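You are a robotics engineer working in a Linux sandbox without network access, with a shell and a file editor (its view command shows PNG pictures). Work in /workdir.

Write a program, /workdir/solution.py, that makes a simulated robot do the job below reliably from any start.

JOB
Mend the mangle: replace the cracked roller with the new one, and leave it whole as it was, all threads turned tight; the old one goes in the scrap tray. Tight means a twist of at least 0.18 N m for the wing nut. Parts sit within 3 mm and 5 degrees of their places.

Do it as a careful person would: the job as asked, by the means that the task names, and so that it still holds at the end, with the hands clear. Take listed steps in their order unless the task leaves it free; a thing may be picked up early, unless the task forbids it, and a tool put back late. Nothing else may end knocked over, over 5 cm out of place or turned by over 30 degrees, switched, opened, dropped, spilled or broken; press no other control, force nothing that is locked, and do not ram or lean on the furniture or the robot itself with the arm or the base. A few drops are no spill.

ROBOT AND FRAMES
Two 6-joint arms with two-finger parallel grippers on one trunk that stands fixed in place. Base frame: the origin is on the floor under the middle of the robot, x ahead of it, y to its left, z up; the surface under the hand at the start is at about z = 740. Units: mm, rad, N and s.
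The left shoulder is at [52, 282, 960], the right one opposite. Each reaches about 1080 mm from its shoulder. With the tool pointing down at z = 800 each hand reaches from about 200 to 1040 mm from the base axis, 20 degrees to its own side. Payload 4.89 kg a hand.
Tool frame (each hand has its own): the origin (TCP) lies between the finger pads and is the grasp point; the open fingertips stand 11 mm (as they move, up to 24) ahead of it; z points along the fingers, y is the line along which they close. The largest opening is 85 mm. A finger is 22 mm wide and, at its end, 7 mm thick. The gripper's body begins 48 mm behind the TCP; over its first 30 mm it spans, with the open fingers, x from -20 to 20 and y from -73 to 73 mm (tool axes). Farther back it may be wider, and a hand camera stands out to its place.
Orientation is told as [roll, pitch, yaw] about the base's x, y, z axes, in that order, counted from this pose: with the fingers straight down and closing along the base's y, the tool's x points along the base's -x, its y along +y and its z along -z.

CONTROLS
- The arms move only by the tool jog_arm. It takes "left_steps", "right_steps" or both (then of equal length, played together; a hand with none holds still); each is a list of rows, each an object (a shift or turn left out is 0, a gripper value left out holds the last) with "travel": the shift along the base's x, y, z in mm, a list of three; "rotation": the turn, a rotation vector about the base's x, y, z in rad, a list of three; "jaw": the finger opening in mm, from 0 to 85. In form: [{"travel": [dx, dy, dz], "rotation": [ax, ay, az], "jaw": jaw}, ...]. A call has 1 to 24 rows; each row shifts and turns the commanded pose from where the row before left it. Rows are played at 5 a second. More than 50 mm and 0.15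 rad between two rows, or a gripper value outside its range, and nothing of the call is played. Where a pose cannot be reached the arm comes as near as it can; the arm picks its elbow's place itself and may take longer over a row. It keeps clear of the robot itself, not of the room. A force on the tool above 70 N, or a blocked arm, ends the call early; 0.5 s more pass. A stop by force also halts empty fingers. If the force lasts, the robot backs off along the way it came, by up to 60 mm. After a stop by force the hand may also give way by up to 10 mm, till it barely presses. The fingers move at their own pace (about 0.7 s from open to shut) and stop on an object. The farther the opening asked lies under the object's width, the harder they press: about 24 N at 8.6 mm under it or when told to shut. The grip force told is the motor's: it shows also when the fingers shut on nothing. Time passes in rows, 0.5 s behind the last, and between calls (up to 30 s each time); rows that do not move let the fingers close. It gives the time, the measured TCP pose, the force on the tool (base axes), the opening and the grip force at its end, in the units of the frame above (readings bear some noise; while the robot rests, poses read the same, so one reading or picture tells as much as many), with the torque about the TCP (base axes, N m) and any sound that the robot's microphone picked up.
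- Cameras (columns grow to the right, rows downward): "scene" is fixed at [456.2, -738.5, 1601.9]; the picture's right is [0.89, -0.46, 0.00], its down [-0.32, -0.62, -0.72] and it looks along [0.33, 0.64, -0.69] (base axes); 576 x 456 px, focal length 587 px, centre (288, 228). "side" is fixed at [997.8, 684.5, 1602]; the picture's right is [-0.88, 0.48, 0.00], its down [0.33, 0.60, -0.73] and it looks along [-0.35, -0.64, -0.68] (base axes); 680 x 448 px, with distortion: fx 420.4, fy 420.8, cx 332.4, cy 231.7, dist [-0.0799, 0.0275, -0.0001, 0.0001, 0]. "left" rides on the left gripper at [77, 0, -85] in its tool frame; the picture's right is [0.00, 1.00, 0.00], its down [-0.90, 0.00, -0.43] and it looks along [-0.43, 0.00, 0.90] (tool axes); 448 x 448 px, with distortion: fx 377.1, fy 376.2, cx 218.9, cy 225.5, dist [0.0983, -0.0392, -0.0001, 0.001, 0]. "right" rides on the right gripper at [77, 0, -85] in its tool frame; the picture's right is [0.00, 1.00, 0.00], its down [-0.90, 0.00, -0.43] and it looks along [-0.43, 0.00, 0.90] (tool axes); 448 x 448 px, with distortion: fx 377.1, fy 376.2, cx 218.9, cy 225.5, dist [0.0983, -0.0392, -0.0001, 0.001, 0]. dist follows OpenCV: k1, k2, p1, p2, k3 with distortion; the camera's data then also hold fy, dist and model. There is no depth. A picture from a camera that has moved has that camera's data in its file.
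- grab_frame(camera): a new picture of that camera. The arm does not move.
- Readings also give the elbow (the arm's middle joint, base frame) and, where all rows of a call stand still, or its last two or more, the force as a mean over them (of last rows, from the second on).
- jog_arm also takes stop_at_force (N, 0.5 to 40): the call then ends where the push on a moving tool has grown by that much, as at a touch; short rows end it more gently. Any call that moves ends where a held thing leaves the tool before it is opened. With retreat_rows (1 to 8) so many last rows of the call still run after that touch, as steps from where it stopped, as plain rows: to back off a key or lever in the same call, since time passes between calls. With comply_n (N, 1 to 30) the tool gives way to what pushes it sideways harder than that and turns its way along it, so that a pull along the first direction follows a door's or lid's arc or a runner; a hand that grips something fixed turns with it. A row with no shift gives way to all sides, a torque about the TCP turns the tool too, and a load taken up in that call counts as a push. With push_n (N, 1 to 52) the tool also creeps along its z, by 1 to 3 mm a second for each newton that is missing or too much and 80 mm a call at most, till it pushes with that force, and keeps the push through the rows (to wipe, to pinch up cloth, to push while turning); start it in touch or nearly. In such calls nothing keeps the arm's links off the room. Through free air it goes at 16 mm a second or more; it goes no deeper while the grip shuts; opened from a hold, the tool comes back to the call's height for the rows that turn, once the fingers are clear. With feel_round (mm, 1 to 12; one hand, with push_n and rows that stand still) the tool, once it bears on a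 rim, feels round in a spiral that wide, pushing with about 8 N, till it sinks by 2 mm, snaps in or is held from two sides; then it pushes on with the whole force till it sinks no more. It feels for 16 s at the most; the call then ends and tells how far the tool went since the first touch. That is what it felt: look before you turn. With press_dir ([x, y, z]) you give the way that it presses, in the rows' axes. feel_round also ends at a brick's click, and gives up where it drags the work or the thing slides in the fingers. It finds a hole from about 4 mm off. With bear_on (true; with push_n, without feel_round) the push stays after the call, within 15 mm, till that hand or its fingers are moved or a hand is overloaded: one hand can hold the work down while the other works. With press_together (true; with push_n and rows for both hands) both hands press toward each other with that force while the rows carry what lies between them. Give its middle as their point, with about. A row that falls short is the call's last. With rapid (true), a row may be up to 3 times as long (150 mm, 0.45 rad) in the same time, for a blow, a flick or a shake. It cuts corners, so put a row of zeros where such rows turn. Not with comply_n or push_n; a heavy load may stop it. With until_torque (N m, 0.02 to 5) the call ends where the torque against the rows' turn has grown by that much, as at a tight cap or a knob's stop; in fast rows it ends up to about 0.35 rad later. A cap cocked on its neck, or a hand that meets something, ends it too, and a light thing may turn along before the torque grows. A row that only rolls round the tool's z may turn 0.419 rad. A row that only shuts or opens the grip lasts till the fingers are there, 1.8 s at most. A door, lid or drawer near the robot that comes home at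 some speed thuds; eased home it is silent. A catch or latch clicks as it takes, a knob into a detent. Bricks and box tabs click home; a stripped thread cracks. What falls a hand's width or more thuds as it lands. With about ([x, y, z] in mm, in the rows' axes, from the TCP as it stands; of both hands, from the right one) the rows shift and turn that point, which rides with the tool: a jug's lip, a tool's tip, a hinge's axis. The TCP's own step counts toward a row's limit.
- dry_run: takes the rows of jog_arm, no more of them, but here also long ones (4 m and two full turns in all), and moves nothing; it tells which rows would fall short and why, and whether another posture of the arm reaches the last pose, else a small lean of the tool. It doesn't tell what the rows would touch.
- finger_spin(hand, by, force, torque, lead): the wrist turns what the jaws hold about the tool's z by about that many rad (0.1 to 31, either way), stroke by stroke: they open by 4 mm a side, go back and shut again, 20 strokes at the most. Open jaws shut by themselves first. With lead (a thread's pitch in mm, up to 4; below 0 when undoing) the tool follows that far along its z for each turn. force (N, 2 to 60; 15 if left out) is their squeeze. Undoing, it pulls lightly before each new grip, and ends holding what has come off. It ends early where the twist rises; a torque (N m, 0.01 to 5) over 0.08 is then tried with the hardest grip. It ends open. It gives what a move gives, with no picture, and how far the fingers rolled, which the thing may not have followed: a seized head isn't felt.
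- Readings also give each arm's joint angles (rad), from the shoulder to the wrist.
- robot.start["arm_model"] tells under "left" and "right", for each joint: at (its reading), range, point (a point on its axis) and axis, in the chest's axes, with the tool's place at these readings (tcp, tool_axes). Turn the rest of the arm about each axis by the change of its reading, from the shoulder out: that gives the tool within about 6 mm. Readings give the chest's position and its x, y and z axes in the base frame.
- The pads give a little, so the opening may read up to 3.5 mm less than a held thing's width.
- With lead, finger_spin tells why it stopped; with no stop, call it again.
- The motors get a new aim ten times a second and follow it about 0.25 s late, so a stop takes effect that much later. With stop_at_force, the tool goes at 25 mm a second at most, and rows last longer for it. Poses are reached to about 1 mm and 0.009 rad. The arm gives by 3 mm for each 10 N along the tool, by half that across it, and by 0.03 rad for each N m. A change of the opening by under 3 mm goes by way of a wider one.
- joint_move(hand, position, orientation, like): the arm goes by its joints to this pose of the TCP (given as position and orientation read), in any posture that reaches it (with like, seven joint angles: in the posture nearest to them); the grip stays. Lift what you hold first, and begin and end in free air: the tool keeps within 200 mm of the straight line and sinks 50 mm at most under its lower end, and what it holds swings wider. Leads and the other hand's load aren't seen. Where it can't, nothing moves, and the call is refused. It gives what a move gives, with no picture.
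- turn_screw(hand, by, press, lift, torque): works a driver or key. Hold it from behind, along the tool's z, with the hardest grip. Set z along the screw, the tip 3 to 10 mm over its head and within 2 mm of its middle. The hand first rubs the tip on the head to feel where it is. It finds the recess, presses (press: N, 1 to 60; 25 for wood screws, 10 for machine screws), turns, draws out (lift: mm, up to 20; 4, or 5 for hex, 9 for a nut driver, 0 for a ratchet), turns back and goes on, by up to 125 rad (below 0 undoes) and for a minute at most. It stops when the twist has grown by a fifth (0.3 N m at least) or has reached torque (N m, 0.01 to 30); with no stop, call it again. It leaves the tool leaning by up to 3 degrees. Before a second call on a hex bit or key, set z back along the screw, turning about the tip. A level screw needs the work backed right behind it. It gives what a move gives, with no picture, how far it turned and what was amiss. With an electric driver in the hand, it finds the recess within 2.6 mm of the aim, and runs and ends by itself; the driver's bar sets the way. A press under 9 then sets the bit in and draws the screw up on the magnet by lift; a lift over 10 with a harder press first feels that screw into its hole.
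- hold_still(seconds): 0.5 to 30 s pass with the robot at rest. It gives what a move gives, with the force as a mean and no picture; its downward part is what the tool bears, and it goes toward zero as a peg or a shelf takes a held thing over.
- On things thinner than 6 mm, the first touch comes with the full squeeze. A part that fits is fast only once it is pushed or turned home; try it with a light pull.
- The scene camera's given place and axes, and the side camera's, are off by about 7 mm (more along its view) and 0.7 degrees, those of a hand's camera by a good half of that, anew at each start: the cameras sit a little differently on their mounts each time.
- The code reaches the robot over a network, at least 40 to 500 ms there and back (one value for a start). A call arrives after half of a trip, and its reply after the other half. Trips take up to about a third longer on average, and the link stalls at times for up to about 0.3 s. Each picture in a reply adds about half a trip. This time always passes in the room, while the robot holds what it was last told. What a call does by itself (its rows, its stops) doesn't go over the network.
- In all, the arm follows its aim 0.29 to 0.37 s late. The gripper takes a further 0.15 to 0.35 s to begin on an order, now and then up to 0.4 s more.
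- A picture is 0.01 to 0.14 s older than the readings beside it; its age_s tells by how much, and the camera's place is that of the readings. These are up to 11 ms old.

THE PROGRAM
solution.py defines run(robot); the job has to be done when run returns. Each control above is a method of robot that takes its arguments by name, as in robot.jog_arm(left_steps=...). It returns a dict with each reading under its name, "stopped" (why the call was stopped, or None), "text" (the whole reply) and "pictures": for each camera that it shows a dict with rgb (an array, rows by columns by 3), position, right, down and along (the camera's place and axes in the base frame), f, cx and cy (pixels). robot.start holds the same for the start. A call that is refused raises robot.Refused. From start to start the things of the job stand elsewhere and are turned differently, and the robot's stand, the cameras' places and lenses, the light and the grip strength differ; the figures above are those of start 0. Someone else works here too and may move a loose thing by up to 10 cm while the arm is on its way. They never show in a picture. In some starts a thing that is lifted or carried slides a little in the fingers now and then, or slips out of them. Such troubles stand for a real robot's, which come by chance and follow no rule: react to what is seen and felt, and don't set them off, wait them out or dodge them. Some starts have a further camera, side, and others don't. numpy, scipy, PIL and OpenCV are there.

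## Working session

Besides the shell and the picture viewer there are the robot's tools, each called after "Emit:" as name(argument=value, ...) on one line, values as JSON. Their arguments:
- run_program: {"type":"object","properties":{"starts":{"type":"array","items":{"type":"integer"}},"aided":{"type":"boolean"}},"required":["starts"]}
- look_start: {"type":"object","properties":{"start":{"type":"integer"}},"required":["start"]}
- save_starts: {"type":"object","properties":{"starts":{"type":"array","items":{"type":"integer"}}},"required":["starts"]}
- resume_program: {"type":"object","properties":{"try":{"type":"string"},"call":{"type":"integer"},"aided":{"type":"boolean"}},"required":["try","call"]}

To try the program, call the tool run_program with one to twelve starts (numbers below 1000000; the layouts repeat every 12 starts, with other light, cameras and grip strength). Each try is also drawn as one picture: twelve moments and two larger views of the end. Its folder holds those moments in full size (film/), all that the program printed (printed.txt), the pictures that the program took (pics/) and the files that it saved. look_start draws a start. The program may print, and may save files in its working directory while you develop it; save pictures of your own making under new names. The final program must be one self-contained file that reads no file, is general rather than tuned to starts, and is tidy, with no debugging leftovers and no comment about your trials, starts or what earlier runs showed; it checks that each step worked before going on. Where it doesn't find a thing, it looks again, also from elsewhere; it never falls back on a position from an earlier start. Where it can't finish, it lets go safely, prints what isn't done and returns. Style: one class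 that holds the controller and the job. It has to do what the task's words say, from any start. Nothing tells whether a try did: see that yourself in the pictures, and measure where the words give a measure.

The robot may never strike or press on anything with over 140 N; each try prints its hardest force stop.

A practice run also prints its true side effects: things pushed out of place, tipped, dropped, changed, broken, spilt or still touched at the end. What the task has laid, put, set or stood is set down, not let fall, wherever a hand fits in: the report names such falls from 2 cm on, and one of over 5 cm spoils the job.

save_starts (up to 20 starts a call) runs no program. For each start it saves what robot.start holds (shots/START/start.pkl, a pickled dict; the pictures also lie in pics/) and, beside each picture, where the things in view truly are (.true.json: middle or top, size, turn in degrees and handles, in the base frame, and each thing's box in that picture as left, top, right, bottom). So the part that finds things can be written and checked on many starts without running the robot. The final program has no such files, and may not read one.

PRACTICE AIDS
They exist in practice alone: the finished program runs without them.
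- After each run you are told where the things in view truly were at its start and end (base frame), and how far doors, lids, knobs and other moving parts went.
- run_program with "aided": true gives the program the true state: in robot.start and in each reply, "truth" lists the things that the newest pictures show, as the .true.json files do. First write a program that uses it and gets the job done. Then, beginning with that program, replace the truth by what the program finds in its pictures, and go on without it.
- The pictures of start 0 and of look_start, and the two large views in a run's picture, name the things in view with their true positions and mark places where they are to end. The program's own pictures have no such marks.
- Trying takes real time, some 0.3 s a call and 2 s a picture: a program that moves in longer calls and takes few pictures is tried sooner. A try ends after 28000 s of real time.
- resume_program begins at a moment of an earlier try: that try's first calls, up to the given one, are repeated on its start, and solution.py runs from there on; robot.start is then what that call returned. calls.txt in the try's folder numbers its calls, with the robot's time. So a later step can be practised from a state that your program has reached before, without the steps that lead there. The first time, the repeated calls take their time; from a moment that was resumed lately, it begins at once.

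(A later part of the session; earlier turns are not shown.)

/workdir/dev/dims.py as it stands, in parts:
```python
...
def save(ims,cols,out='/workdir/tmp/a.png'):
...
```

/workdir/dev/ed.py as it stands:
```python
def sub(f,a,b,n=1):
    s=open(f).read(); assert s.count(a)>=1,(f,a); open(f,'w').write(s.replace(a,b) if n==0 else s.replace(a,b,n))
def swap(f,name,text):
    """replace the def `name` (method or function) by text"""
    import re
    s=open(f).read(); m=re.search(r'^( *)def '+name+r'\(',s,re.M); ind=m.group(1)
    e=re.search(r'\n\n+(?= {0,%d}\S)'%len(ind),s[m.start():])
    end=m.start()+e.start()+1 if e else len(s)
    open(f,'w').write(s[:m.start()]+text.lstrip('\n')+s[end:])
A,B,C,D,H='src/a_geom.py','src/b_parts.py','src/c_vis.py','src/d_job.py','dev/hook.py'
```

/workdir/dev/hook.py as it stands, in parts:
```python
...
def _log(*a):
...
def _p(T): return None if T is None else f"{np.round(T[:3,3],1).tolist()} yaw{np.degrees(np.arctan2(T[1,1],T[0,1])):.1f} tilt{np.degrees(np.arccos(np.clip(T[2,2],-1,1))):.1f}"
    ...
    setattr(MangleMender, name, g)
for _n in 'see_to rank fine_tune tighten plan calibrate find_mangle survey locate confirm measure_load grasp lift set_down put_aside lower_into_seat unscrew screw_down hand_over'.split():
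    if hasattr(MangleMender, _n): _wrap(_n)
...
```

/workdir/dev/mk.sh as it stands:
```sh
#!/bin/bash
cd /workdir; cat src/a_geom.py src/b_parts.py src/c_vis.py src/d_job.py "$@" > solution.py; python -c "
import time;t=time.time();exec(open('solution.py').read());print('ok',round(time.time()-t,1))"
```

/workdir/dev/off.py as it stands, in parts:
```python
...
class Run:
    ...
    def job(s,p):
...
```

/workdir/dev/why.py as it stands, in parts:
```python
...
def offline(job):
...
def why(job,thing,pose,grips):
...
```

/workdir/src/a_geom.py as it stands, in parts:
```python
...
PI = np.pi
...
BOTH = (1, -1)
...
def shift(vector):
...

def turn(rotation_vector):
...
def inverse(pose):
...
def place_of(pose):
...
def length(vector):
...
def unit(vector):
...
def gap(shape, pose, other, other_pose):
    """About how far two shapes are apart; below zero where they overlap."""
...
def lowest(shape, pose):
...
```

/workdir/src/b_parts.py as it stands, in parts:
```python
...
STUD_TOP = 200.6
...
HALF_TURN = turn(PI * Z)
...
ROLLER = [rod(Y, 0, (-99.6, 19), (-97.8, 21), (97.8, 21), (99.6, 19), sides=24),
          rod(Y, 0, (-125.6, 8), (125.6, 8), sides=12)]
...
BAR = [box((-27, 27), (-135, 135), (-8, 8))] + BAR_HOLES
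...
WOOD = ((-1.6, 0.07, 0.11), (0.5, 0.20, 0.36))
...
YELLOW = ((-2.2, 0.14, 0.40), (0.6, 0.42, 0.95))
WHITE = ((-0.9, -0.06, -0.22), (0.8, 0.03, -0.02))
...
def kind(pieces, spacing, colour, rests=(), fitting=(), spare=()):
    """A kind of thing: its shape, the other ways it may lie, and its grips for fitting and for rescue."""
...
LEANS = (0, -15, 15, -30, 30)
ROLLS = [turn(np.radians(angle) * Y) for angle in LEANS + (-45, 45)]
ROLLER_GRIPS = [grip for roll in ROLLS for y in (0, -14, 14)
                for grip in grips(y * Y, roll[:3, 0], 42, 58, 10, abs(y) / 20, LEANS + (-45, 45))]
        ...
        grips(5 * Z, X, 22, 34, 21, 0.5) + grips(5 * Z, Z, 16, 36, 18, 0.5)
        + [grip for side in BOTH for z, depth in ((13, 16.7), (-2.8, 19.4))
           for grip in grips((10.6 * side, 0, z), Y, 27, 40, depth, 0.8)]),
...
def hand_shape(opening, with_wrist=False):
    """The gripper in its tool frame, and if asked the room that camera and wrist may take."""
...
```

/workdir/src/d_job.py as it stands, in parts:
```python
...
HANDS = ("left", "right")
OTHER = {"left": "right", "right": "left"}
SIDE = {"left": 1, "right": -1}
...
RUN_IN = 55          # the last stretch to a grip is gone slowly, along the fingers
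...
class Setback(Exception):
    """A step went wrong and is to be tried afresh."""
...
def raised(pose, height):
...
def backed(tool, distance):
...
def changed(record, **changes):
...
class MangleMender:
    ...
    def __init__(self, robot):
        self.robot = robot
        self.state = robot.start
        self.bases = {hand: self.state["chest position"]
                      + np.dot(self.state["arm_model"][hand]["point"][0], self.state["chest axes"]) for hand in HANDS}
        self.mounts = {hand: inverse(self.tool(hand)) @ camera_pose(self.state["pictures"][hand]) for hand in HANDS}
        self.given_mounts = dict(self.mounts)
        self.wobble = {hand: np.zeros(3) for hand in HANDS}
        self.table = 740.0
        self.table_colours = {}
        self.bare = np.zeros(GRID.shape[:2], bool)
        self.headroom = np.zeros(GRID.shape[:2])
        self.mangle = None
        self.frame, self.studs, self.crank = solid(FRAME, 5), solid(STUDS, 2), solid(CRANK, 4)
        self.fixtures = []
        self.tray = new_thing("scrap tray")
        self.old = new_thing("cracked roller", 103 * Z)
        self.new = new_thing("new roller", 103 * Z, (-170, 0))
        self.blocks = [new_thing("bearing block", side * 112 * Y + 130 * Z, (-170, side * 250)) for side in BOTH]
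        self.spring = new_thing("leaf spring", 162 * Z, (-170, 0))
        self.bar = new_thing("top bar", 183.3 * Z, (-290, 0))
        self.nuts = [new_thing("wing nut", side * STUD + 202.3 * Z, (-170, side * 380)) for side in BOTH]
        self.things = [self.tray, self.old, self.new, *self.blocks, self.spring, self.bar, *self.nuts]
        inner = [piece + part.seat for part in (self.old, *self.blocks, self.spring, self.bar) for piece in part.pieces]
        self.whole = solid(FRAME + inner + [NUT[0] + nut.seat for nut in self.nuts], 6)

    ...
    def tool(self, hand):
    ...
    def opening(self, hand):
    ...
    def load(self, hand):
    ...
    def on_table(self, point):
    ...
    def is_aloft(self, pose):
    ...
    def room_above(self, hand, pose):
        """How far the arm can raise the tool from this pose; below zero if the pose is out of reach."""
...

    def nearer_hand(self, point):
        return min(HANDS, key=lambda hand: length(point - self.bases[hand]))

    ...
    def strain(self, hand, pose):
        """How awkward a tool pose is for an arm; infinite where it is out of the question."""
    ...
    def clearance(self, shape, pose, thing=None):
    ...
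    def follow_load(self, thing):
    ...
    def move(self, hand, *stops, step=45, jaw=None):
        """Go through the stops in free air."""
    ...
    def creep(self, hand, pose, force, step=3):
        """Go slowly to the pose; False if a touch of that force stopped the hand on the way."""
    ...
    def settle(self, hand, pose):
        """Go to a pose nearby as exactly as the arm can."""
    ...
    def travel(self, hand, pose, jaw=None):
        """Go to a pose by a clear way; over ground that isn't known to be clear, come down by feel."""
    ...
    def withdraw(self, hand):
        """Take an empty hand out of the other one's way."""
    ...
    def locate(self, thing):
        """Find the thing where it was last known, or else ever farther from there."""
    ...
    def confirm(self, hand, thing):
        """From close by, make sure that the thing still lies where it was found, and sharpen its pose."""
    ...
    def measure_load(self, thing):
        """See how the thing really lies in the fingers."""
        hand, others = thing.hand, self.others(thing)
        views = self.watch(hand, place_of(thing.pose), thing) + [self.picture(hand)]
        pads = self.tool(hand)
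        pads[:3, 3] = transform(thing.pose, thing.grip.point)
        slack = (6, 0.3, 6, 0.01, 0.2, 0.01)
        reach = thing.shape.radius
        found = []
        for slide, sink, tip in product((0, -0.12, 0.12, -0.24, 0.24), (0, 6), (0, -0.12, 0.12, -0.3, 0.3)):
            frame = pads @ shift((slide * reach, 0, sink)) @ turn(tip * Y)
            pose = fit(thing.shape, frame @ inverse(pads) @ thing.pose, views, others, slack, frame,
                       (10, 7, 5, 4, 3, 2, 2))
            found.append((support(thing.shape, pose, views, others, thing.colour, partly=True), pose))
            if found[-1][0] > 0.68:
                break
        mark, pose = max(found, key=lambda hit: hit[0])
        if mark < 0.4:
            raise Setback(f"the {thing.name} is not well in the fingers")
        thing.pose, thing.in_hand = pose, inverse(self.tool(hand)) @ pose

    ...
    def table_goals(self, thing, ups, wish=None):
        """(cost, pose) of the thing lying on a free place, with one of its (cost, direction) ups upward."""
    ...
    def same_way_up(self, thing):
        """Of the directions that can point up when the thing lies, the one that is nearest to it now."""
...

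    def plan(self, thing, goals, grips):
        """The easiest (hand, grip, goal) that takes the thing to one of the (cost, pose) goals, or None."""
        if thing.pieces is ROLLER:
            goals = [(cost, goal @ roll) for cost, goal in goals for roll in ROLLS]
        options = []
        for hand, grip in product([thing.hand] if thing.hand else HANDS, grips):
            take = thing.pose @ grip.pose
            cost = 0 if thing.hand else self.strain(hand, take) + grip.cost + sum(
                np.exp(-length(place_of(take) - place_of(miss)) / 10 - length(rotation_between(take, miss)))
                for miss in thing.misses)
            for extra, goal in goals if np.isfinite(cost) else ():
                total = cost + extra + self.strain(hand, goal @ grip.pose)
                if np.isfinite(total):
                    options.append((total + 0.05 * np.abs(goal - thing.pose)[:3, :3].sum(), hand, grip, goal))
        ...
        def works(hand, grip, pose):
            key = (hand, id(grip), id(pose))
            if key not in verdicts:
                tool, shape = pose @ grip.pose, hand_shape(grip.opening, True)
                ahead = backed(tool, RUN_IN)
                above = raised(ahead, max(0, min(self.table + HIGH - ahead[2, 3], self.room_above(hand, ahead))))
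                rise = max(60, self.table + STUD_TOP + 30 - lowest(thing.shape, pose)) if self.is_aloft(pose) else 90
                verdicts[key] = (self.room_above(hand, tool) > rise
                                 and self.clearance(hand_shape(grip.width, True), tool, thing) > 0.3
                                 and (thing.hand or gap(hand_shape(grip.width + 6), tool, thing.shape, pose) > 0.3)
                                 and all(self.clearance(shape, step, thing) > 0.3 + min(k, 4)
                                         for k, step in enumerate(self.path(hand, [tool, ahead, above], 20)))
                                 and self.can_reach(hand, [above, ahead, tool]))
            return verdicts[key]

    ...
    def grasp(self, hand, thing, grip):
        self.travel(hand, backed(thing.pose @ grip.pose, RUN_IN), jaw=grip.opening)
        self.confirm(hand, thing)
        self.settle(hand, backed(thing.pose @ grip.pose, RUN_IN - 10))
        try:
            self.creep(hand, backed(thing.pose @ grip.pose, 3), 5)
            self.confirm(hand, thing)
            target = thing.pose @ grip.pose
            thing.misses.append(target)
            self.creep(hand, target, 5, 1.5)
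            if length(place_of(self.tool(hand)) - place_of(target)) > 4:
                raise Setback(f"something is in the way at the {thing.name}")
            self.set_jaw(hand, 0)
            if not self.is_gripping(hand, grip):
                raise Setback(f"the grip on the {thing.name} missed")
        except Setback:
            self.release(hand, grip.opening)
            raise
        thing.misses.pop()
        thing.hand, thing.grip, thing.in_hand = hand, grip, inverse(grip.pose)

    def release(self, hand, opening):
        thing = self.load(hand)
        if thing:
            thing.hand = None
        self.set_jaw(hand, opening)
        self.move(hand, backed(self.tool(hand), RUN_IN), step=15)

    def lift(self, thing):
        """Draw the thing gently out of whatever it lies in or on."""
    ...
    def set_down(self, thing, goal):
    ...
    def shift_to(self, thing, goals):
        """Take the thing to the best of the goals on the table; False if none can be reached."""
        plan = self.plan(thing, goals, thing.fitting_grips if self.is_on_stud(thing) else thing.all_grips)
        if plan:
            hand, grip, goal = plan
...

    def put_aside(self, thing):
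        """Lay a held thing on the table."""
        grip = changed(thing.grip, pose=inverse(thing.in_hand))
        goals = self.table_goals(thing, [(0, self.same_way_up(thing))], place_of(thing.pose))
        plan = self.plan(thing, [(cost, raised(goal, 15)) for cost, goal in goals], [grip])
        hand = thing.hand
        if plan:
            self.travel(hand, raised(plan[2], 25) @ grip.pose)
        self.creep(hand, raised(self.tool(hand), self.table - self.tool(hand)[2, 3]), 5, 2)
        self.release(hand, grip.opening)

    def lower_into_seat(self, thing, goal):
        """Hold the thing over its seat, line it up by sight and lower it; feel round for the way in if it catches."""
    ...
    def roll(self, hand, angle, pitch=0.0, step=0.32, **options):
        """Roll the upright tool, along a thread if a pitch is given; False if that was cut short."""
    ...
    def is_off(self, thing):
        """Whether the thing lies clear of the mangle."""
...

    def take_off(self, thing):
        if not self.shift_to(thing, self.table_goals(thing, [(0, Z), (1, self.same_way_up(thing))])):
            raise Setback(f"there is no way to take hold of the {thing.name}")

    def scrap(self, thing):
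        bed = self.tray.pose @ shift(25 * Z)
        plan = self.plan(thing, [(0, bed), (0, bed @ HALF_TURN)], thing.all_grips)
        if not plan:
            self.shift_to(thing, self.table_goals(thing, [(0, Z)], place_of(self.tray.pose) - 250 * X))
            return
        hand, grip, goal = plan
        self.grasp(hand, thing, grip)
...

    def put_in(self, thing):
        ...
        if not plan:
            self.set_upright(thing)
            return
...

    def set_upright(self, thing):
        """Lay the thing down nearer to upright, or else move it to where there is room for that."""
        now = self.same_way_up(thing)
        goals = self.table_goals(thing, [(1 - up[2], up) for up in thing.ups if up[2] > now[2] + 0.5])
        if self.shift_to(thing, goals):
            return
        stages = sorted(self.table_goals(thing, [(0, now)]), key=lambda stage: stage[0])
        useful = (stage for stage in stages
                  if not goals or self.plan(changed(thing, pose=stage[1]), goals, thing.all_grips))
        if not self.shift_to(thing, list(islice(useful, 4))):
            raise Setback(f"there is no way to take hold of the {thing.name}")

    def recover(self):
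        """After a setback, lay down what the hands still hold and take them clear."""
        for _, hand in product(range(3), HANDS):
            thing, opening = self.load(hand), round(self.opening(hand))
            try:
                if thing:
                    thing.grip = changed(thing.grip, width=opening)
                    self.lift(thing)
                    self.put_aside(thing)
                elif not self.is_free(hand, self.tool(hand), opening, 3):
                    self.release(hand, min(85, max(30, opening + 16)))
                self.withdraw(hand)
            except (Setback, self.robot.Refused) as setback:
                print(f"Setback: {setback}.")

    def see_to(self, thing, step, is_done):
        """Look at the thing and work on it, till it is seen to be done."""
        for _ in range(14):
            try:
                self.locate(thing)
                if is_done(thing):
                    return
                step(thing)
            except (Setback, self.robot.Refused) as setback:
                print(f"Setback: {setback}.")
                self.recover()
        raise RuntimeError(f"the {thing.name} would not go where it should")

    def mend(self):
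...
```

```bash
cd /workdir && python - <<'E'
exec(open('dev/ed.py').read())
# shorter run-in at the edge of reach
sub(D,'''    def nearer_hand(self, point):''','''    def run_in(self, hand, tool, less=0):
        """Where the last stretch to a tool pose begins; it is shorter at the edge of the arm's reach."""
        return backed(tool, np.clip(self.room_above(hand, tool) - 12, 25, RUN_IN) - less)

    def nearer_hand(self, point):''')
sub(D,'ahead = backed(tool, RUN_IN)','ahead = self.run_in(hand, tool)')
sub(D,'rise = max(60, self.table + STUD_TOP + 30 - lowest(thing.shape, pose)) if self.is_aloft(pose) else 90',
      'rise = max(30, self.table + STUD_TOP + 22 - lowest(thing.shape, pose)) if self.is_aloft(pose) else 70')
sub(D,'self.travel(hand, backed(thing.pose @ grip.pose, RUN_IN), jaw=grip.opening)','self.travel(hand, self.run_in(hand, thing.pose @ grip.pose), jaw=grip.opening)')
sub(D,'self.settle(hand, backed(thing.pose @ grip.pose, RUN_IN - 10))','self.settle(hand, self.run_in(hand, thing.pose @ grip.pose, 10))')
sub(D,'self.move(hand, backed(self.tool(hand), RUN_IN), step=15)','self.move(hand, self.run_in(hand, self.tool(hand)), step=15)')
sub(D,'def plan(self, thing, goals, grips):','def plan(self, thing, goals, grips, hands=HANDS):')
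sub(D,'product([thing.hand] if thing.hand else HANDS, grips)','product([thing.hand] if thing.hand else hands, grips)')
swap(D,'put_aside','''
    def put_aside(self, thing):
        """Lay a held thing on the table."""
        grip = changed(thing.grip, pose=inverse(thing.in_hand))
        goals = self.table_goals(thing, [(1 - up[2], up) for up in thing.ups], place_of(thing.pose))
        plan = self.plan(thing, [(cost, raised(goal, 15)) for cost, goal in goals], [grip])
        hand = thing.hand
        if plan:
            self.travel(hand, raised(plan[2], 25) @ grip.pose)
        self.creep(hand, raised(self.tool(hand), self.table - self.tool(hand)[2, 3]), 5, 2)
        self.release(hand, grip.opening)
''')
swap(D,'take_off','''
    def take_off(self, thing):
        if not self.shift_to(thing, self.table_goals(thing, [(1 - up[2], up) for up in thing.ups])):
            self.make_room(thing)
''')
swap(D,'scrap','''
    def scrap(self, thing):
        bed = self.tray.pose @ shift(25 * Z)
        if not (self.shift_to(thing, [(0, bed), (0, bed @ HALF_TURN)])
                or self.shift_to(thing, self.table_goals(thing, [(0, Z)], place_of(bed) - 250 * X))):
            self.make_room(thing)
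''')
swap(D,'set_upright','''
    def set_upright(self, thing):
        """Lay the thing down nearer to upright, or else move it to where there is room for that."""
        now = self.same_way_up(thing)
        stages = sorted(self.table_goals(thing, [(0, now)]), key=lambda stage: stage[0])
        if now[2] < 0.9 and thing.shape.radius > 50:
            if self.hand_over(thing):
                return
        elif now[2] < 0.9:
            goals = self.table_goals(thing, [(1 - up[2], up) for up in thing.ups if up[2] > now[2] + 0.5])
            if self.shift_to(thing, goals):
                return
            useful = (stage for stage in stages if self.plan(changed(thing, pose=stage[1]), goals, thing.all_grips))
            stages = list(islice(useful, 4))
        if not self.shift_to(thing, stages):
            self.make_room(thing)

    def meetings(self, thing):
        """Ways for both hands to hold the thing in the air: (pose, giver, its grips, taker's grip from the top)."""
        middle = self.on_table(sum(self.bases.values()) / 2)
        ways = []
        for (ahead, height), quarter, tip, side, giver in product(((430, 250), (380, 320)), range(4),
                                                                  (PI / 2 * X, PI / 4 * Y), BOTH, HANDS):
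            pose = shift(middle + (ahead, 0, height)) @ turn(quarter * PI / 2 * Z) @ turn(side * tip)
            inward = {hand: [grip for grip in thing.all_grips
                             if (pose @ grip.pose)[:3, 2] @ unit(-SIDE[hand] * Y - Z) > 0.97
                             and np.isfinite(self.strain(hand, pose @ grip.pose))] for hand in HANDS}
            ways += [(self.strain(OTHER[giver], pose @ grip.pose) + grip.cost + 3 * grip.pose[2, 2] + height / 200,
                      pose, giver, inward[giver], grip) for grip in inward[OTHER[giver]] if grip.pose[2, 2] < -0.65]
        for _, pose, giver, grips, second in sorted(ways, key=lambda way: way[0]):
            shape = hand_shape(second.opening, True)
            grips = [grip for grip in grips if (thing.pose @ grip.pose)[2, 2] < -0.55
                     and gap(hand_shape(grip.opening, True), grip.pose, shape, second.pose) > 12]
            if (grips and gap(shape, second.pose, thing.shape, np.eye(4)) > 2
                    and self.clearance(shape, pose @ second.pose, thing) > 20):
                yield pose, giver, grips, second

    def hand_over(self, thing):
        """Turn a long part upright in the air, by passing it from hand to hand; False if there is no way."""
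        goals = self.table_goals(thing, [(0, Z)])
        for pose, giver, grips, second in islice(self.meetings(thing), 24):
            taker = OTHER[giver]
            fetch = self.plan(thing, [(0, pose)], grips, [giver])
            lay = fetch and self.plan(changed(thing, pose=pose, hand=taker), goals, [second])
            if lay:
                break
        else:
            return False
        first = fetch[1]
        self.grasp(giver, thing, first)
        self.lift(thing)
        self.travel(giver, pose @ first.pose)
        self.measure_load(thing)
        self.withdraw(taker)
        thing.hand = None
        try:
            self.move(taker, backed(thing.pose @ second.pose, 150), jaw=second.opening)
            self.move(taker, self.run_in(taker, thing.pose @ second.pose), step=20)
            self.close_in(taker, thing, second)
        finally:
            thing.hand = thing.hand or giver
        self.release(giver, first.opening)
        self.move(giver, backed(self.tool(giver), 100))
        self.withdraw(giver)
        self.set_down(thing, lay[2])
        return True

    def make_room(self, thing):
        """The thing can't be gripped where it lies: move its nearest loose neighbour away."""
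        loose = [other for other in self.things
                 if other is not thing and other.parking and other.pose is not None and self.is_off(other)]
        for other in sorted(loose, key=lambda other: gap(thing.shape, thing.pose, other.shape, other.pose))[:1]:
            if gap(thing.shape, thing.pose, other.shape, other.pose) < 50:
                self.locate(other)
                if self.shift_to(other, self.table_goals(other, [(0, self.same_way_up(other))])):
                    return
        raise Setback(f"there is no way to take hold of the {thing.name}")
''')
sub(D,'''jaw=grip.opening)
        self.confirm(hand, thing)
''','''jaw=grip.opening)
        self.close_in(hand, thing, grip)

    def close_in(self, hand, thing, grip):
        """Go the last stretch to a grip by sight and feel, and shut the fingers."""
        self.confirm(hand, thing)
''')
sub(D,"thing.pose, thing.in_hand = pose, inverse(self.tool(hand)) @ pose","thing.pose, thing.views, thing.in_hand = pose, views, inverse(self.tool(hand)) @ pose")
sub(D,'"""Take the thing to the best of the goals on the table; False','"""Take the thing to the best of the goals and set it down; False')
s=open(B).read()
a=s.index('ROLLER_GRIPS = ['); b=s.index('    "bearing block"')
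s=s[:a]+'''ROLLER_GRIPS = {y: [grip for roll in ROLLS
                    for grip in grips(y * Y, roll[:3, 0], 42, 58, 10, abs(y) / 20, LEANS + (-45, 45))]
                for y in (0, -14, 14, -45, 45)}
ROLLER_WAYS = dict(fitting=ROLLER_GRIPS[0] + ROLLER_GRIPS[-14] + ROLLER_GRIPS[14],
                   spare=ROLLER_GRIPS[-45] + ROLLER_GRIPS[45])
KINDS = {
    "new roller": kind(ROLLER, 4, WHITE, **ROLLER_WAYS),
    "cracked roller": kind(ROLLER, 4, YELLOW, **ROLLER_WAYS),
'''+s[b:]
a=s.index('        + [grip for side in BOTH for z, depth in'); b=s.index('    "wing nut"')
s=s[:a]+'''        + [grip for side in BOTH for grip in grips((0, 45 * side, -1), X, 14, 32, 19, 0.7)
           + grips((0, 78 * side, -8), X, 14, 28, 21, 1.2)
           + grips((0, 52 * side, -2), unit(Z + 0.19 * side * Y), 4, 24, 19, 0.9)]),
    "top bar": kind(
        BAR, 4, WOOD, (180 * Y, 90 * Y), grips(0 * Y, X, 54, 74, 15, leans=LEANS),
        [grip for y in (0, -35, 35, -70, 70) for grip in grips(y * Y, X, 54, 72, 21, 0.3 + abs(y) / 70)]
        + [grip for x in (-15, 15) for y in (0, -35, 35) for grip in grips((x, y, 0), Z, 16, 36, 12, abs(y) / 70)]),
'''+s[b:]
open(B,'w').write(s)
sub(H,"measure_load grasp lift","measure_load close_in make_room lift")
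E
cat > dev/t_plan.py <<'E'
exec(open('/workdir/dev/why.py').read())
import sys
j=offline(Run('021_start41').job(78)); j.state=dict(j.state)
for t,rest in ((j.spring,180),(j.spring,98),(j.spring,-98),(j.bar,180),(j.bar,90)):
    keep=t.pose; lie=turn(np.radians(rest)*Y); t.pose=shift((450,-100,740-lowest(t.shape,lie)))@turn(.7*Z)@lie
    if t is j.spring: j.bar.pose=shift((400,300,748))
    t0=time.time(); goals=j.table_goals(t,[(0,Z)]); n=0
    for pose,giver,grips,second in islice(j.meetings(t),24):
        n+=1; fetch=j.plan(t,[(0,pose)],grips,[giver]); lay=fetch and j.plan(changed(t,pose=pose,hand=OTHER[giver]),goals,[second])
        if lay: print(t.name,rest,n,giver,fetch[1].point,second.point,'\n  pick',_p(t.pose@fetch[1].pose),'\n  give',_p(pose@fetch[1].pose),'\n  take',_p(pose@second.pose),'\n  lay',_p(lay[2]@second.pose),round(time.time()-t0,1)); break
    else: print(t.name,rest,'NONE',n,bool(fetch),round(time.time()-t0,1))
    t.pose=keep
E
python dev/t_plan.py
```

```text
leaf spring 180 1 right [  0 -45  -1] [0. 0. 5.] 
  pick [470.3, -124.1, 767.4] yaw-139.9 tilt135.0 
  give [490.1, -14.4, 958.9] yaw180.0 tilt135.0 
  take [490.1, 19.8, 1005.4] yaw-0.0 tilt135.0 
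  lay [530.0, 94.8, 773.6] yaw179.9 tilt135.0 1.5
leaf spring 98 1 right [ 0 52 -2] [0. 0. 5.] 
  pick [417.0, -59.8, 771.4] yaw51.0 tilt172.0 
  give [438.1, -14.9, 1002.5] yaw105.0 tilt135.0 
  take [490.1, 14.8, 1005.4] yaw90.0 tilt135.0 
  lay [530.0, 80.0, 774.7] yaw-0.1 tilt180.0 1.3
leaf spring -98 1 right [  0 -52  -2] [0. 0. 5.] 
  pick [483.0, -140.2, 771.4] yaw-129.0 tilt172.0 
  give [438.1, -14.9, 1002.5] yaw105.0 tilt135.0 
  take [490.1, 14.8, 1005.4] yaw90.0 tilt135.0 
  lay [530.0, 80.0, 774.7] yaw-0.1 tilt180.0 1.6
top bar 180 1 right [ -0. -35.  -0.] [0. 0. 0.] 
  pick [463.0, -115.4, 763.0] yaw-139.9 tilt135.0 
  give [490.1, -14.9, 970.4] yaw180.0 tilt135.0 
  take [490.1, 14.8, 1005.4] yaw-0.0 tilt135.0 
  lay [510.0, 54.8, 763.6] yaw179.9 tilt135.0 2.1
top bar 90 1 right [-15 -35   0] [0. 0. 0.] 
  pick [473.6, -128.0, 793.9] yaw40.1 tilt172.5 
  give [526.7, -19.0, 1009.5] yaw90.0 tilt134.5 
  take [487.4, 14.7, 1005.2] yaw90.0 tilt134.5 
  lay [510.0, 42.7, 769.5] yaw-0.1 tilt172.5 1.9
```

```bash
cd /workdir && cat > dev/x_drop.py <<'E'
def _extra(job):
    rng = np.random.default_rng(int(job.state['pictures']['left']['rgb'].sum()) + _SEED)
    play, close_in, st = job.play, job.close_in, dict(left=None, n={})
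    def closing(hand, th, grip):
        st['left'] = None; close_in(hand, th, grip)
        if st['n'].get(job.stage, 0) < 1 and rng.random() < _P: st['left'] = rng.uniform(10, 560)
    def playing(hand, rows, **o):
        th = job.load(hand)
        if th and st['left'] is not None:
            for k, row in enumerate(rows):
                st['left'] -= length(np.array(row.get('travel', [0, 0, 0.])))
                if st['left'] < 0:
                    st['left'] = None; st['n'][job.stage] = st['n'].get(job.stage, 0) + 1
                    rows = rows[:k] + [dict(row, jaw=min(85, th.grip.width + 20))] + rows[k + 1:k + 4]
                    for a in range(0, len(rows), 24): job.robot.jog_arm(**{hand + '_steps': rows[a:a + 24]}, **o)
                    job.state = job.robot.jog_arm(**{hand + '_steps': [{}, {}, {'jaw': 0}]})
                    _log('  DROP', th.name, job.robot.n, job.state[hand + '_position'], job.opening(hand))
                    job.follow_load(th); return False
        return play(hand, rows, **o)
    job.play, job.close_in = playing, closing
_SEED, _P = 0, 0.8
_print = print
def print(*a, **k):
    if k or not str(a[0]).startswith('Setback'): _print(*a, **k)
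E
dev/mk.sh dev/hook.py dev/x_drop.py
```

```text
ok 0.5
```

Emit:
run_program(starts=[36,37,38,39,40,41,42,43,44,45,46,47], aided=true)

```text
start 36: the program ran to its end; ended at 1017 s after 462 calls; force stops 0; side effects: none; picture: runs/022_start36/film.png
truly, at the start (base frame, mm): new roller middle [727.0, 363.0, 765.0], turned 6.0 degrees; bearing block middle [744.0, 112.0, 870.0], turned -90.0 degrees; bearing block middle [744.0, -112.0, 870.0], turned -90.0 degrees; leaf spring middle [744.0, 0.0, 902.0], turned -90.0 degrees; top bar middle [744.0, 0.0, 923.0], turned -90.0 degrees; wing nut middle [726.0, 112.0, 942.0], turned -90.0 degrees; wing nut middle [762.0, -112.0, 942.0], turned -90.0 degrees; cracked roller middle [744.0, 0.0, 843.0], turned -90.0 degrees; scrap top [874.0, -310.0, 744.0], turned -90.0 degrees
truly, at the end (base frame, mm): new roller middle [727.0, 368.0, 764.0], turned 6.0 degrees; bearing block middle [745.0, 112.0, 870.0], turned -90.0 degrees; leaf spring middle [744.0, 0.0, 902.0], turned -90.0 degrees; top bar middle [686.0, 66.0, 860.0], turned -132.0 degrees; wing nut middle [720.0, 276.0, 751.0], turned -169.0 degrees; wing nut middle [620.0, -311.0, 751.0], turned -86.0 degrees; cracked roller middle [744.0, 0.0, 843.0], turned -90.0 degrees; scrap top [874.0, -310.0, 744.0], turned -90.0 degrees
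truly, parts that move: mangle crank turns from 0 (shut) to 360 (open) degrees: 0 at the start, 0 to 0 on the way, 0 at the end
Stopped: the top bar was not found. Not done: take off the top bar; take off the leaf spring; take off the bearing block; take off the bearing block; put the cracked roller in the scrap tray; fit the new roller; fit the bearing block; fit the bearing block; fit the leaf spring; fit the top bar; fit the wing nut; fit the wing nut; check the scrap tray.

start 37: the program ran to its end; ended at 1990 s after 877 calls; force stops 0; side effects: mg bridge was dropped, not set down; mg block0 was dropped, not set down; mg spring was dropped, not set down; picture: runs/022_start37/film.png
truly, at the start (base frame, mm): new roller middle [749.0, 163.0, 761.0], turned -20.0 degrees; bearing block middle [794.0, 62.0, 870.0], turned -90.0 degrees; bearing block middle [794.0, -162.0, 870.0], turned -90.0 degrees; leaf spring middle [794.0, -50.0, 902.0], turned -90.0 degrees; top bar middle [794.0, -50.0, 923.0], turned -90.0 degrees; wing nut middle [776.0, 62.0, 942.0], turned -90.0 degrees; wing nut middle [812.0, -162.0, 942.0], turned -90.0 degrees; cracked roller middle [794.0, -50.0, 843.0], turned -90.0 degrees; scrap top [924.0, -360.0, 744.0], turned -90.0 degrees
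truly, at the end (base frame, mm): new roller middle [795.0, -50.0, 842.0], turned -90.0 degrees; bearing block middle [795.0, -162.0, 869.0], turned -90.0 degrees; leaf spring middle [794.0, -49.0, 901.0], turned -90.0 degrees; top bar middle [794.0, -49.0, 923.0], turned -90.0 degrees; wing nut middle [776.0, 62.0, 942.0], turned -124.0 degrees; wing nut middle [812.0, -162.0, 942.0], turned 56.0 degrees; cracked roller middle [926.0, -358.0, 765.0], turned -90.0 degrees; scrap top [924.0, -360.0, 744.0], turned -90.0 degrees
truly, parts that move: mangle crank turns from 0 (shut) to 360 (open) degrees: 0 at the start, 0 to 0 on the way, 0 at the end
The mangle is mended.

start 38: the program ran to its end; ended at 2088 s after 1118 calls; force stops 0; side effects: mg bridge was dropped, not set down; mg spring was dropped, not set down; mg block0 was dropped, not set down; mg block1 was dropped, not set down; picture: runs/022_start38/film.png
truly, at the start (base frame, mm): new roller middle [718.0, 373.0, 761.0], turned 105.0 degrees; bearing block middle [794.0, 162.0, 870.0], turned -90.0 degrees; bearing block middle [794.0, -62.0, 870.0], turned -90.0 degrees; leaf spring middle [794.0, 50.0, 902.0], turned -90.0 degrees; top bar middle [794.0, 50.0, 923.0], turned -90.0 degrees; wing nut middle [776.0, 162.0, 942.0], turned -90.0 degrees; wing nut middle [812.0, -62.0, 942.0], turned -90.0 degrees; cracked roller middle [794.0, 50.0, 843.0], turned -90.0 degrees; scrap top [924.0, -260.0, 744.0], turned -90.0 degrees
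truly, at the end (base frame, mm): new roller middle [794.0, 50.0, 843.0], turned 90.0 degrees; bearing block middle [795.0, 162.0, 870.0], turned 90.0 degrees; bearing block middle [794.0, -63.0, 870.0], turned -90.0 degrees; leaf spring middle [795.0, 50.0, 902.0], turned -90.0 degrees; top bar middle [793.0, 50.0, 923.0], turned -90.0 degrees; wing nut middle [776.0, 162.0, 942.0], turned 53.0 degrees; wing nut middle [812.0, -62.0, 942.0], turned 54.0 degrees; cracked roller middle [932.0, -265.0, 765.0], turned -90.0 degrees; scrap top [931.0, -262.0, 744.0], turned -92.0 degrees
truly, parts that move: mangle crank turns from 0 (shut) to 360 (open) degrees: 0 at the start, -3.5 to 0 on the way, -3.5 at the end
The mangle is mended.

start 39: the program ran to its end; ended at 1211 s after 543 calls; force stops 0; side effects: none; picture: runs/022_start39/film.png
truly, at the start (base frame, mm): new roller middle [1000.0, 303.0, 765.0], turned -24.0 degrees; bearing block middle [794.0, 62.0, 870.0], turned -90.0 degrees; bearing block middle [794.0, -162.0, 870.0], turned -90.0 degrees; leaf spring middle [794.0, -50.0, 902.0], turned -90.0 degrees; top bar middle [794.0, -50.0, 923.0], turned -90.0 degrees; wing nut middle [776.0, 62.0, 942.0], turned -90.0 degrees; wing nut middle [812.0, -162.0, 942.0], turned -90.0 degrees; cracked roller middle [794.0, -50.0, 843.0], turned -90.0 degrees; scrap top [924.0, -360.0, 744.0], turned -90.0 degrees
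truly, at the end (base frame, mm): new roller middle [1000.0, 303.0, 765.0], turned -24.0 degrees; bearing block middle [611.0, 182.0, 759.0], turned -90.0 degrees; bearing block middle [617.0, -248.0, 755.0], turned -80.0 degrees; leaf spring middle [631.0, -50.0, 753.0], turned -90.0 degrees; top bar middle [524.0, -49.0, 748.0], turned -91.0 degrees; wing nut middle [619.0, 329.0, 751.0], turned -90.0 degrees; wing nut middle [615.0, -432.0, 751.0], turned 89.0 degrees; cracked roller middle [951.0, -318.0, 776.0], turned -84.0 degrees; scrap top [939.0, -388.0, 744.0], turned -90.0 degrees
truly, parts that move: mangle crank turns from 0 (shut) to 360 (open) degrees: 0 at the start, 0 to 0 on the way, 0 at the end
Stopped: the cracked roller was not found. Not done: put the cracked roller in the scrap tray; fit the new roller; fit the bearing block; fit the bearing block; fit the leaf spring; fit the top bar; fit the wing nut; fit the wing nut; check the scrap tray.

start 40: the program ran to its end; ended at 2032 s after 965 calls; force stops 0; side effects: none; picture: runs/022_start40/film.png
truly, at the start (base frame, mm): new roller middle [941.0, 333.0, 761.0], turned -80.0 degrees; bearing block middle [744.0, 62.0, 870.0], turned -90.0 degrees; bearing block middle [744.0, -162.0, 870.0], turned -90.0 degrees; leaf spring middle [744.0, -50.0, 902.0], turned -90.0 degrees; top bar middle [744.0, -50.0, 923.0], turned -90.0 degrees; wing nut middle [726.0, 62.0, 942.0], turned -90.0 degrees; wing nut middle [762.0, -162.0, 942.0], turned -90.0 degrees; cracked roller middle [744.0, -50.0, 843.0], turned -90.0 degrees; scrap top [874.0, -360.0, 744.0], turned -90.0 degrees
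truly, at the end (base frame, mm): new roller middle [744.0, -50.0, 842.0], turned -90.0 degrees; bearing block middle [745.0, -162.0, 869.0], turned -90.0 degrees; top bar middle [744.0, -51.0, 923.0], turned -90.0 degrees; wing nut middle [669.0, 243.0, 751.0], turned 93.0 degrees; wing nut middle [570.0, -431.0, 751.0], turned 90.0 degrees; cracked roller middle [875.0, -362.0, 764.0], turned -90.0 degrees; scrap top [874.0, -361.0, 744.0], turned -90.0 degrees
truly, parts that move: mangle crank turns from 0 (shut) to 360 (open) degrees: 0 at the start, 0 to 0 on the way, 0 at the end
Stopped: the wing nut would not go where it should. Not done: fit the wing nut; fit the wing nut; check the scrap tray.

start 41: the program ran to its end; ended at 1008 s after 533 calls; force stops 0; side effects: mg worn was dropped, not set down; picture: runs/022_start41/film.png
truly, at the start (base frame, mm): new roller middle [850.0, 205.0, 761.0], turned -111.0 degrees; bearing block middle [694.0, 262.0, 870.0], turned -90.0 degrees; bearing block middle [694.0, 38.0, 870.0], turned -90.0 degrees; top bar middle [694.0, 150.0, 923.0], turned -90.0 degrees; wing nut middle [676.0, 262.0, 942.0], turned -90.0 degrees; wing nut middle [712.0, 38.0, 942.0], turned -90.0 degrees; cracked roller middle [694.0, 150.0, 843.0], turned -90.0 degrees; scrap top [824.0, -160.0, 744.0], turned -90.0 degrees; mangle crank middle [694.0, 141.0, 798.0], turned to 0.0 degrees (shut 0.0, open 360.0)
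truly, at the end (base frame, mm): new roller middle [819.0, 218.0, 761.0], turned -112.0 degrees; bearing block middle [479.0, 404.0, 759.0], turned -90.0 degrees; bearing block middle [526.0, -97.0, 754.0], turned -98.0 degrees; leaf spring middle [382.0, 148.0, 753.0], turned -90.0 degrees; top bar middle [503.0, 150.0, 748.0], turned -91.0 degrees; wing nut middle [588.0, 411.0, 751.0], turned 90.0 degrees; wing nut middle [521.0, -230.0, 751.0], turned -90.0 degrees; cracked roller middle [896.0, 189.0, 783.0], turned -42.0 degrees; scrap top [824.0, -160.0, 744.0], turned -90.0 degrees
truly, parts that move: mangle crank turns from 0 (shut) to 360 (open) degrees: 0 at the start, -11.3 to 0 on the way, -11.3 at the end
Stopped: the cracked roller was not found. Not done: put the cracked roller in the scrap tray; fit the new roller; fit the bearing block; fit the bearing block; fit the leaf spring; fit the top bar; fit the wing nut; fit the wing nut; check the scrap tray.

start 42: the program ran to its end; ended at 1047 s after 515 calls; force stops 0; side effects: mg worn was dropped, not set down; picture: runs/022_start42/film.png
truly, at the start (base frame, mm): new roller middle [724.0, 155.0, 761.0], turned 35.0 degrees; bearing block middle [794.0, 62.0, 870.0], turned -90.0 degrees; bearing block middle [794.0, -162.0, 870.0], turned -90.0 degrees; leaf spring middle [794.0, -50.0, 902.0], turned -90.0 degrees; top bar middle [794.0, -50.0, 923.0], turned -90.0 degrees; wing nut middle [776.0, 62.0, 942.0], turned -90.0 degrees; wing nut middle [812.0, -162.0, 942.0], turned -90.0 degrees; cracked roller middle [794.0, -50.0, 843.0], turned -90.0 degrees; scrap top [924.0, -360.0, 744.0], turned -90.0 degrees
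truly, at the end (base frame, mm): new roller middle [722.0, 158.0, 761.0], turned 35.0 degrees; bearing block middle [581.0, 240.0, 759.0], turned -91.0 degrees; bearing block middle [588.0, -301.0, 759.0], turned -90.0 degrees; leaf spring middle [651.0, -92.0, 753.0], turned -89.0 degrees; top bar middle [511.0, -62.0, 748.0], turned -87.0 degrees; wing nut middle [739.0, 127.0, 751.0], turned 33.0 degrees; wing nut middle [619.0, -430.0, 751.0], turned 90.0 degrees; cracked roller middle [932.0, -260.0, 779.0], turned -80.0 degrees; scrap top [926.0, -361.0, 744.0], turned -90.0 degrees
truly, parts that move: mangle crank turns from 0 (shut) to 360 (open) degrees: 0 at the start, 0 to 0 on the way, 0 at the end
Stopped: the cracked roller was not found. Not done: put the cracked roller in the scrap tray; fit the new roller; fit the bearing block; fit the bearing block; fit the leaf spring; fit the top bar; fit the wing nut; fit the wing nut; check the scrap tray.

start 43: the program ran to its end; ended at 1739 s after 1356 calls; force stops 0; side effects: none; picture: runs/022_start43/film.png
truly, at the start (base frame, mm): new roller middle [754.0, 267.0, 761.0], turned 60.0 degrees; bearing block middle [594.0, 262.0, 870.0], turned -90.0 degrees; bearing block middle [594.0, 38.0, 870.0], turned -90.0 degrees; leaf spring middle [594.0, 150.0, 902.0], turned -90.0 degrees; top bar middle [594.0, 150.0, 923.0], turned -90.0 degrees; wing nut middle [576.0, 262.0, 942.0], turned -90.0 degrees; wing nut middle [612.0, 38.0, 942.0], turned -90.0 degrees; cracked roller middle [594.0, 150.0, 843.0], turned -90.0 degrees; scrap top [724.0, -160.0, 744.0], turned -90.0 degrees; mangle crank middle [594.0, 141.0, 798.0], turned to 0.0 degrees (shut 0.0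, open 360.0)
truly, at the end (base frame, mm): new roller middle [593.0, 150.0, 843.0], turned 90.0 degrees; bearing block middle [594.0, 262.0, 870.0], turned -90.0 degrees; bearing block middle [595.0, 39.0, 870.0], turned -90.0 degrees; leaf spring middle [593.0, 150.0, 902.0], turned -90.0 degrees; top bar middle [593.0, 149.0, 923.0], turned -90.0 degrees; wing nut middle [576.0, 262.0, 942.0], turned 56.0 degrees; wing nut middle [356.0, -159.0, 747.0], turned -175.0 degrees; cracked roller middle [723.0, -160.0, 764.0], turned -90.0 degrees; scrap top [724.0, -160.0, 744.0], turned -90.0 degrees
truly, parts that move: mangle crank turns from 0 (shut) to 360 (open) degrees: 0 at the start, 0 to 0 on the way, -0 at the end
Stopped: the wing nut would not go where it should. Not done: fit the wing nut; check the scrap tray.

start 44: the program ran to its end; ended at 1694 s after 855 calls; force stops 0; side effects: mg spring was dropped, not set down; mg block0 was dropped, not set down; mg block1 was dropped, not set down; picture: runs/022_start44/film.png
truly, at the start (base frame, mm): new roller middle [692.0, 486.0, 761.0], turned -32.0 degrees; bearing block middle [694.0, 262.0, 870.0], turned -90.0 degrees; bearing block middle [694.0, 38.0, 870.0], turned -90.0 degrees; leaf spring middle [694.0, 150.0, 902.0], turned -90.0 degrees; top bar middle [694.0, 150.0, 923.0], turned -90.0 degrees; wing nut middle [676.0, 262.0, 942.0], turned -90.0 degrees; wing nut middle [712.0, 38.0, 942.0], turned -90.0 degrees; cracked roller middle [694.0, 150.0, 843.0], turned -90.0 degrees; scrap top [824.0, -160.0, 744.0], turned -90.0 degrees
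truly, at the end (base frame, mm): new roller middle [695.0, 149.0, 842.0], turned 90.0 degrees; bearing block middle [695.0, 261.0, 869.0], turned -90.0 degrees; bearing block middle [645.0, -3.0, 759.0], turned -98.0 degrees; leaf spring middle [555.0, 153.0, 753.0], turned -75.0 degrees; top bar middle [419.0, 150.0, 748.0], turned -91.0 degrees; wing nut middle [470.0, 510.0, 751.0], turned 89.0 degrees; wing nut middle [523.0, -229.0, 751.0], turned -90.0 degrees; cracked roller middle [823.0, -161.0, 764.0], turned -90.0 degrees; scrap top [824.0, -160.0, 744.0], turned -90.0 degrees
truly, parts that move: mangle crank turns from 0 (shut) to 360 (open) degrees: 0 at the start, 0 to 0 on the way, -0 at the end
Stopped: the bearing block would not go where it should. Not done: fit the bearing block; fit the leaf spring; fit the top bar; fit the wing nut; fit the wing nut; check the scrap tray.

start 45: the program ran to its end; ended at 1267 s after 596 calls; force stops 0; side effects: none; picture: runs/022_start45/film.png
truly, at the start (base frame, mm): new roller middle [776.0, 452.0, 764.0], turned -166.0 degrees; bearing block middle [744.0, 262.0, 870.0], turned -90.0 degrees; leaf spring middle [744.0, 150.0, 902.0], turned -90.0 degrees; top bar middle [744.0, 150.0, 923.0], turned -90.0 degrees; wing nut middle [726.0, 262.0, 942.0], turned -90.0 degrees; wing nut middle [762.0, 38.0, 942.0], turned -90.0 degrees; cracked roller middle [744.0, 150.0, 843.0], turned -90.0 degrees; scrap top [874.0, -160.0, 744.0], turned -90.0 degrees
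truly, at the end (base frame, mm): new roller middle [618.0, 503.0, 761.0], turned 158.0 degrees; bearing block middle [539.0, 399.0, 754.0], turned -25.0 degrees; bearing block middle [584.0, -100.0, 759.0], turned -95.0 degrees; leaf spring middle [590.0, 149.0, 753.0], turned -90.0 degrees; top bar middle [469.0, 154.0, 748.0], turned -95.0 degrees; wing nut middle [579.0, 547.0, 751.0], turned 153.0 degrees; wing nut middle [532.0, -228.0, 747.0], turned -91.0 degrees; cracked roller middle [871.0, -160.0, 765.0], turned -90.0 degrees
truly, parts that move: mangle crank turns from 0 (shut) to 360 (open) degrees: 0 at the start, 0 to 0 on the way, -0 at the end
Stopped: the new roller was not found. Not done: fit the new roller; fit the bearing block; fit the bearing block; fit the leaf spring; fit the top bar; fit the wing nut; fit the wing nut; check the scrap tray.

start 46: the program ran to its end; ended at 2159 s after 1260 calls; force stops 0; side effects: mg block0 was dropped, not set down; mg block1 was dropped, not set down; mg bridge was dropped, not set down; picture: runs/022_start46/film.png
truly, at the start (base frame, mm): new roller middle [880.0, 469.0, 764.0], turned 0.0 degrees; bearing block middle [794.0, 262.0, 870.0], turned -90.0 degrees; bearing block middle [794.0, 38.0, 870.0], turned -90.0 degrees; leaf spring middle [794.0, 150.0, 902.0], turned -90.0 degrees; top bar middle [794.0, 150.0, 923.0], turned -90.0 degrees; wing nut middle [776.0, 262.0, 942.0], turned -90.0 degrees; wing nut middle [812.0, 38.0, 942.0], turned -90.0 degrees; cracked roller middle [794.0, 150.0, 843.0], turned -90.0 degrees; scrap top [924.0, -160.0, 744.0], turned -90.0 degrees
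truly, at the end (base frame, mm): new roller middle [793.0, 150.0, 842.0], turned -90.0 degrees; bearing block middle [794.0, 262.0, 869.0], turned 90.0 degrees; bearing block middle [795.0, 39.0, 869.0], turned 90.0 degrees; top bar middle [794.0, 150.0, 923.0], turned -90.0 degrees; wing nut middle [1012.0, 307.0, 751.0], turned 152.0 degrees; wing nut middle [612.0, -222.0, 747.0], turned -114.0 degrees; cracked roller middle [933.0, -178.0, 765.0], turned -92.0 degrees; scrap top [943.0, -176.0, 744.0], turned -93.0 degrees
truly, parts that move: mangle crank turns from 0 (shut) to 360 (open) degrees: 0 at the start, -3.2 to 0 on the way, -3.2 at the end
Stopped: the wing nut would not go where it should. Not done: fit the wing nut; fit the wing nut; check the scrap tray.

start 47: the program ran to its end; ended at 1038 s after 554 calls; force stops 0; side effects: none; picture: runs/022_start47/film.png
truly, at the start (base frame, mm): new roller middle [817.0, 290.0, 760.0], turned 93.0 degrees; bearing block middle [744.0, 162.0, 870.0], turned -90.0 degrees; bearing block middle [744.0, -62.0, 870.0], turned -90.0 degrees; leaf spring middle [744.0, 50.0, 902.0], turned -90.0 degrees; top bar middle [744.0, 50.0, 923.0], turned -90.0 degrees; wing nut middle [726.0, 162.0, 942.0], turned -90.0 degrees; wing nut middle [762.0, -62.0, 942.0], turned -90.0 degrees; cracked roller middle [744.0, 50.0, 843.0], turned -90.0 degrees; scrap top [874.0, -260.0, 744.0], turned -90.0 degrees
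truly, at the end (base frame, mm): new roller middle [1058.0, 253.0, 761.0], turned 77.0 degrees; bearing block middle [582.0, 290.0, 759.0], turned -90.0 degrees; bearing block middle [571.0, -208.0, 754.0], turned -70.0 degrees; leaf spring middle [601.0, 49.0, 753.0], turned -91.0 degrees; top bar middle [496.0, 43.0, 748.0], turned -95.0 degrees; wing nut middle [570.0, 430.0, 751.0], turned 90.0 degrees; wing nut middle [664.0, -200.0, 751.0], turned -80.0 degrees; cracked roller middle [872.0, -260.0, 764.0], turned -90.0 degrees; scrap top [874.0, -260.0, 744.0], turned -90.0 degrees
truly, parts that move: mangle crank turns from 0 (shut) to 360 (open) degrees: 0 at the start, 0 to 0 on the way, 0 at the end
Stopped: the new roller would not go where it should. Not done: fit the new roller; fit the bearing block; fit the bearing block; fit the leaf spring; fit the top bar; fit the wing nut; fit the wing nut; check the scrap tray.
```

```bash
cd /workdir; ls runs/022_start36 runs/022_start36/film | head -40 | tr '\n' ' '; for s in 36 37 38 39 40 41 42 43 44 45 46 47; do echo; echo -n "$s drops $(grep -c DROP runs/022_start$s/log.txt): "; grep SETBACK runs/022_start$s/log.txt | grep -v slipped | sed 's/.*cpu[0-9]* //' | sort | uniq -c | sed 's/  */ /g' | tr '\n' ';' | cut -c1-420; done
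```

```text
runs/022_start36: calls.txt film film.png log.txt pics printed.txt rec.pkl solution.py states.pkl  runs/022_start36/film: 00_0s.png 01_41s.png 02_69s.png 03_139s.png 04_194s.png 05_241s.png 06_334s.png 07_414s.png 08_576s.png 09_799s.png 10_888s.png 11_1017s.png 
36 drops 3:  1 make_room top bar there is no way to take hold of the top bar;

37 drops 8: 
38 drops 11:  1 close_in bearing block something is in the way at the bearing block; 1 confirm bearing block the bearing block is no longer where it was;

39 drops 5:  1 set_down leaf spring something is in the way under the leaf spring;

40 drops 8:  13 make_room wing nut there is no way to take hold of the wing nut; 1 screw_down wing nut the grip on the wing nut missed;

41 drops 6:  1 lift bearing block the bearing block does not come free;

42 drops 6: 
43 drops 12:  13 make_room wing nut there is no way to take hold of the wing nut;

44 drops 9:  13 close_in bearing block something is in the way at the bearing block;

45 drops 6: 
46 drops 10:  1 confirm wing nut the wing nut is no longer where it was; 12 make_room wing nut there is no way to take hold of the wing nut;

47 drops 7:  13 make_room new roller there is no way to take hold of the new roller;
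```

```bash
cd /workdir && cat > dev/ends.py <<'E'
import sys,glob
from PIL import Image, ImageDraw
run=sys.argv[1]; ss=sys.argv[2:]
ims=[]
for s in ss:
    im=Image.open(sorted(glob.glob(f'/workdir/runs/{run}_start{s}/film/*.png'))[-1]).convert('RGB'); im=im.resize((480,480*im.height//im.width)); ImageDraw.Draw(im).text((4,4),s,fill=(255,0,0)); ims.append(im)
w,h=ims[0].size; c=3 if len(ims)<10 else 4; out=Image.new('RGB',(w*min(c,len(ims)),h*((len(ims)+c-1)//c)))
for i,im in enumerate(ims): out.paste(im,(i%c*w,i//c*h))
out.save('/workdir/tmp/a.png')
E
python dev/ends.py 022 36 39 40 41 42 43 44 45 47
```

```text
(no output)
```

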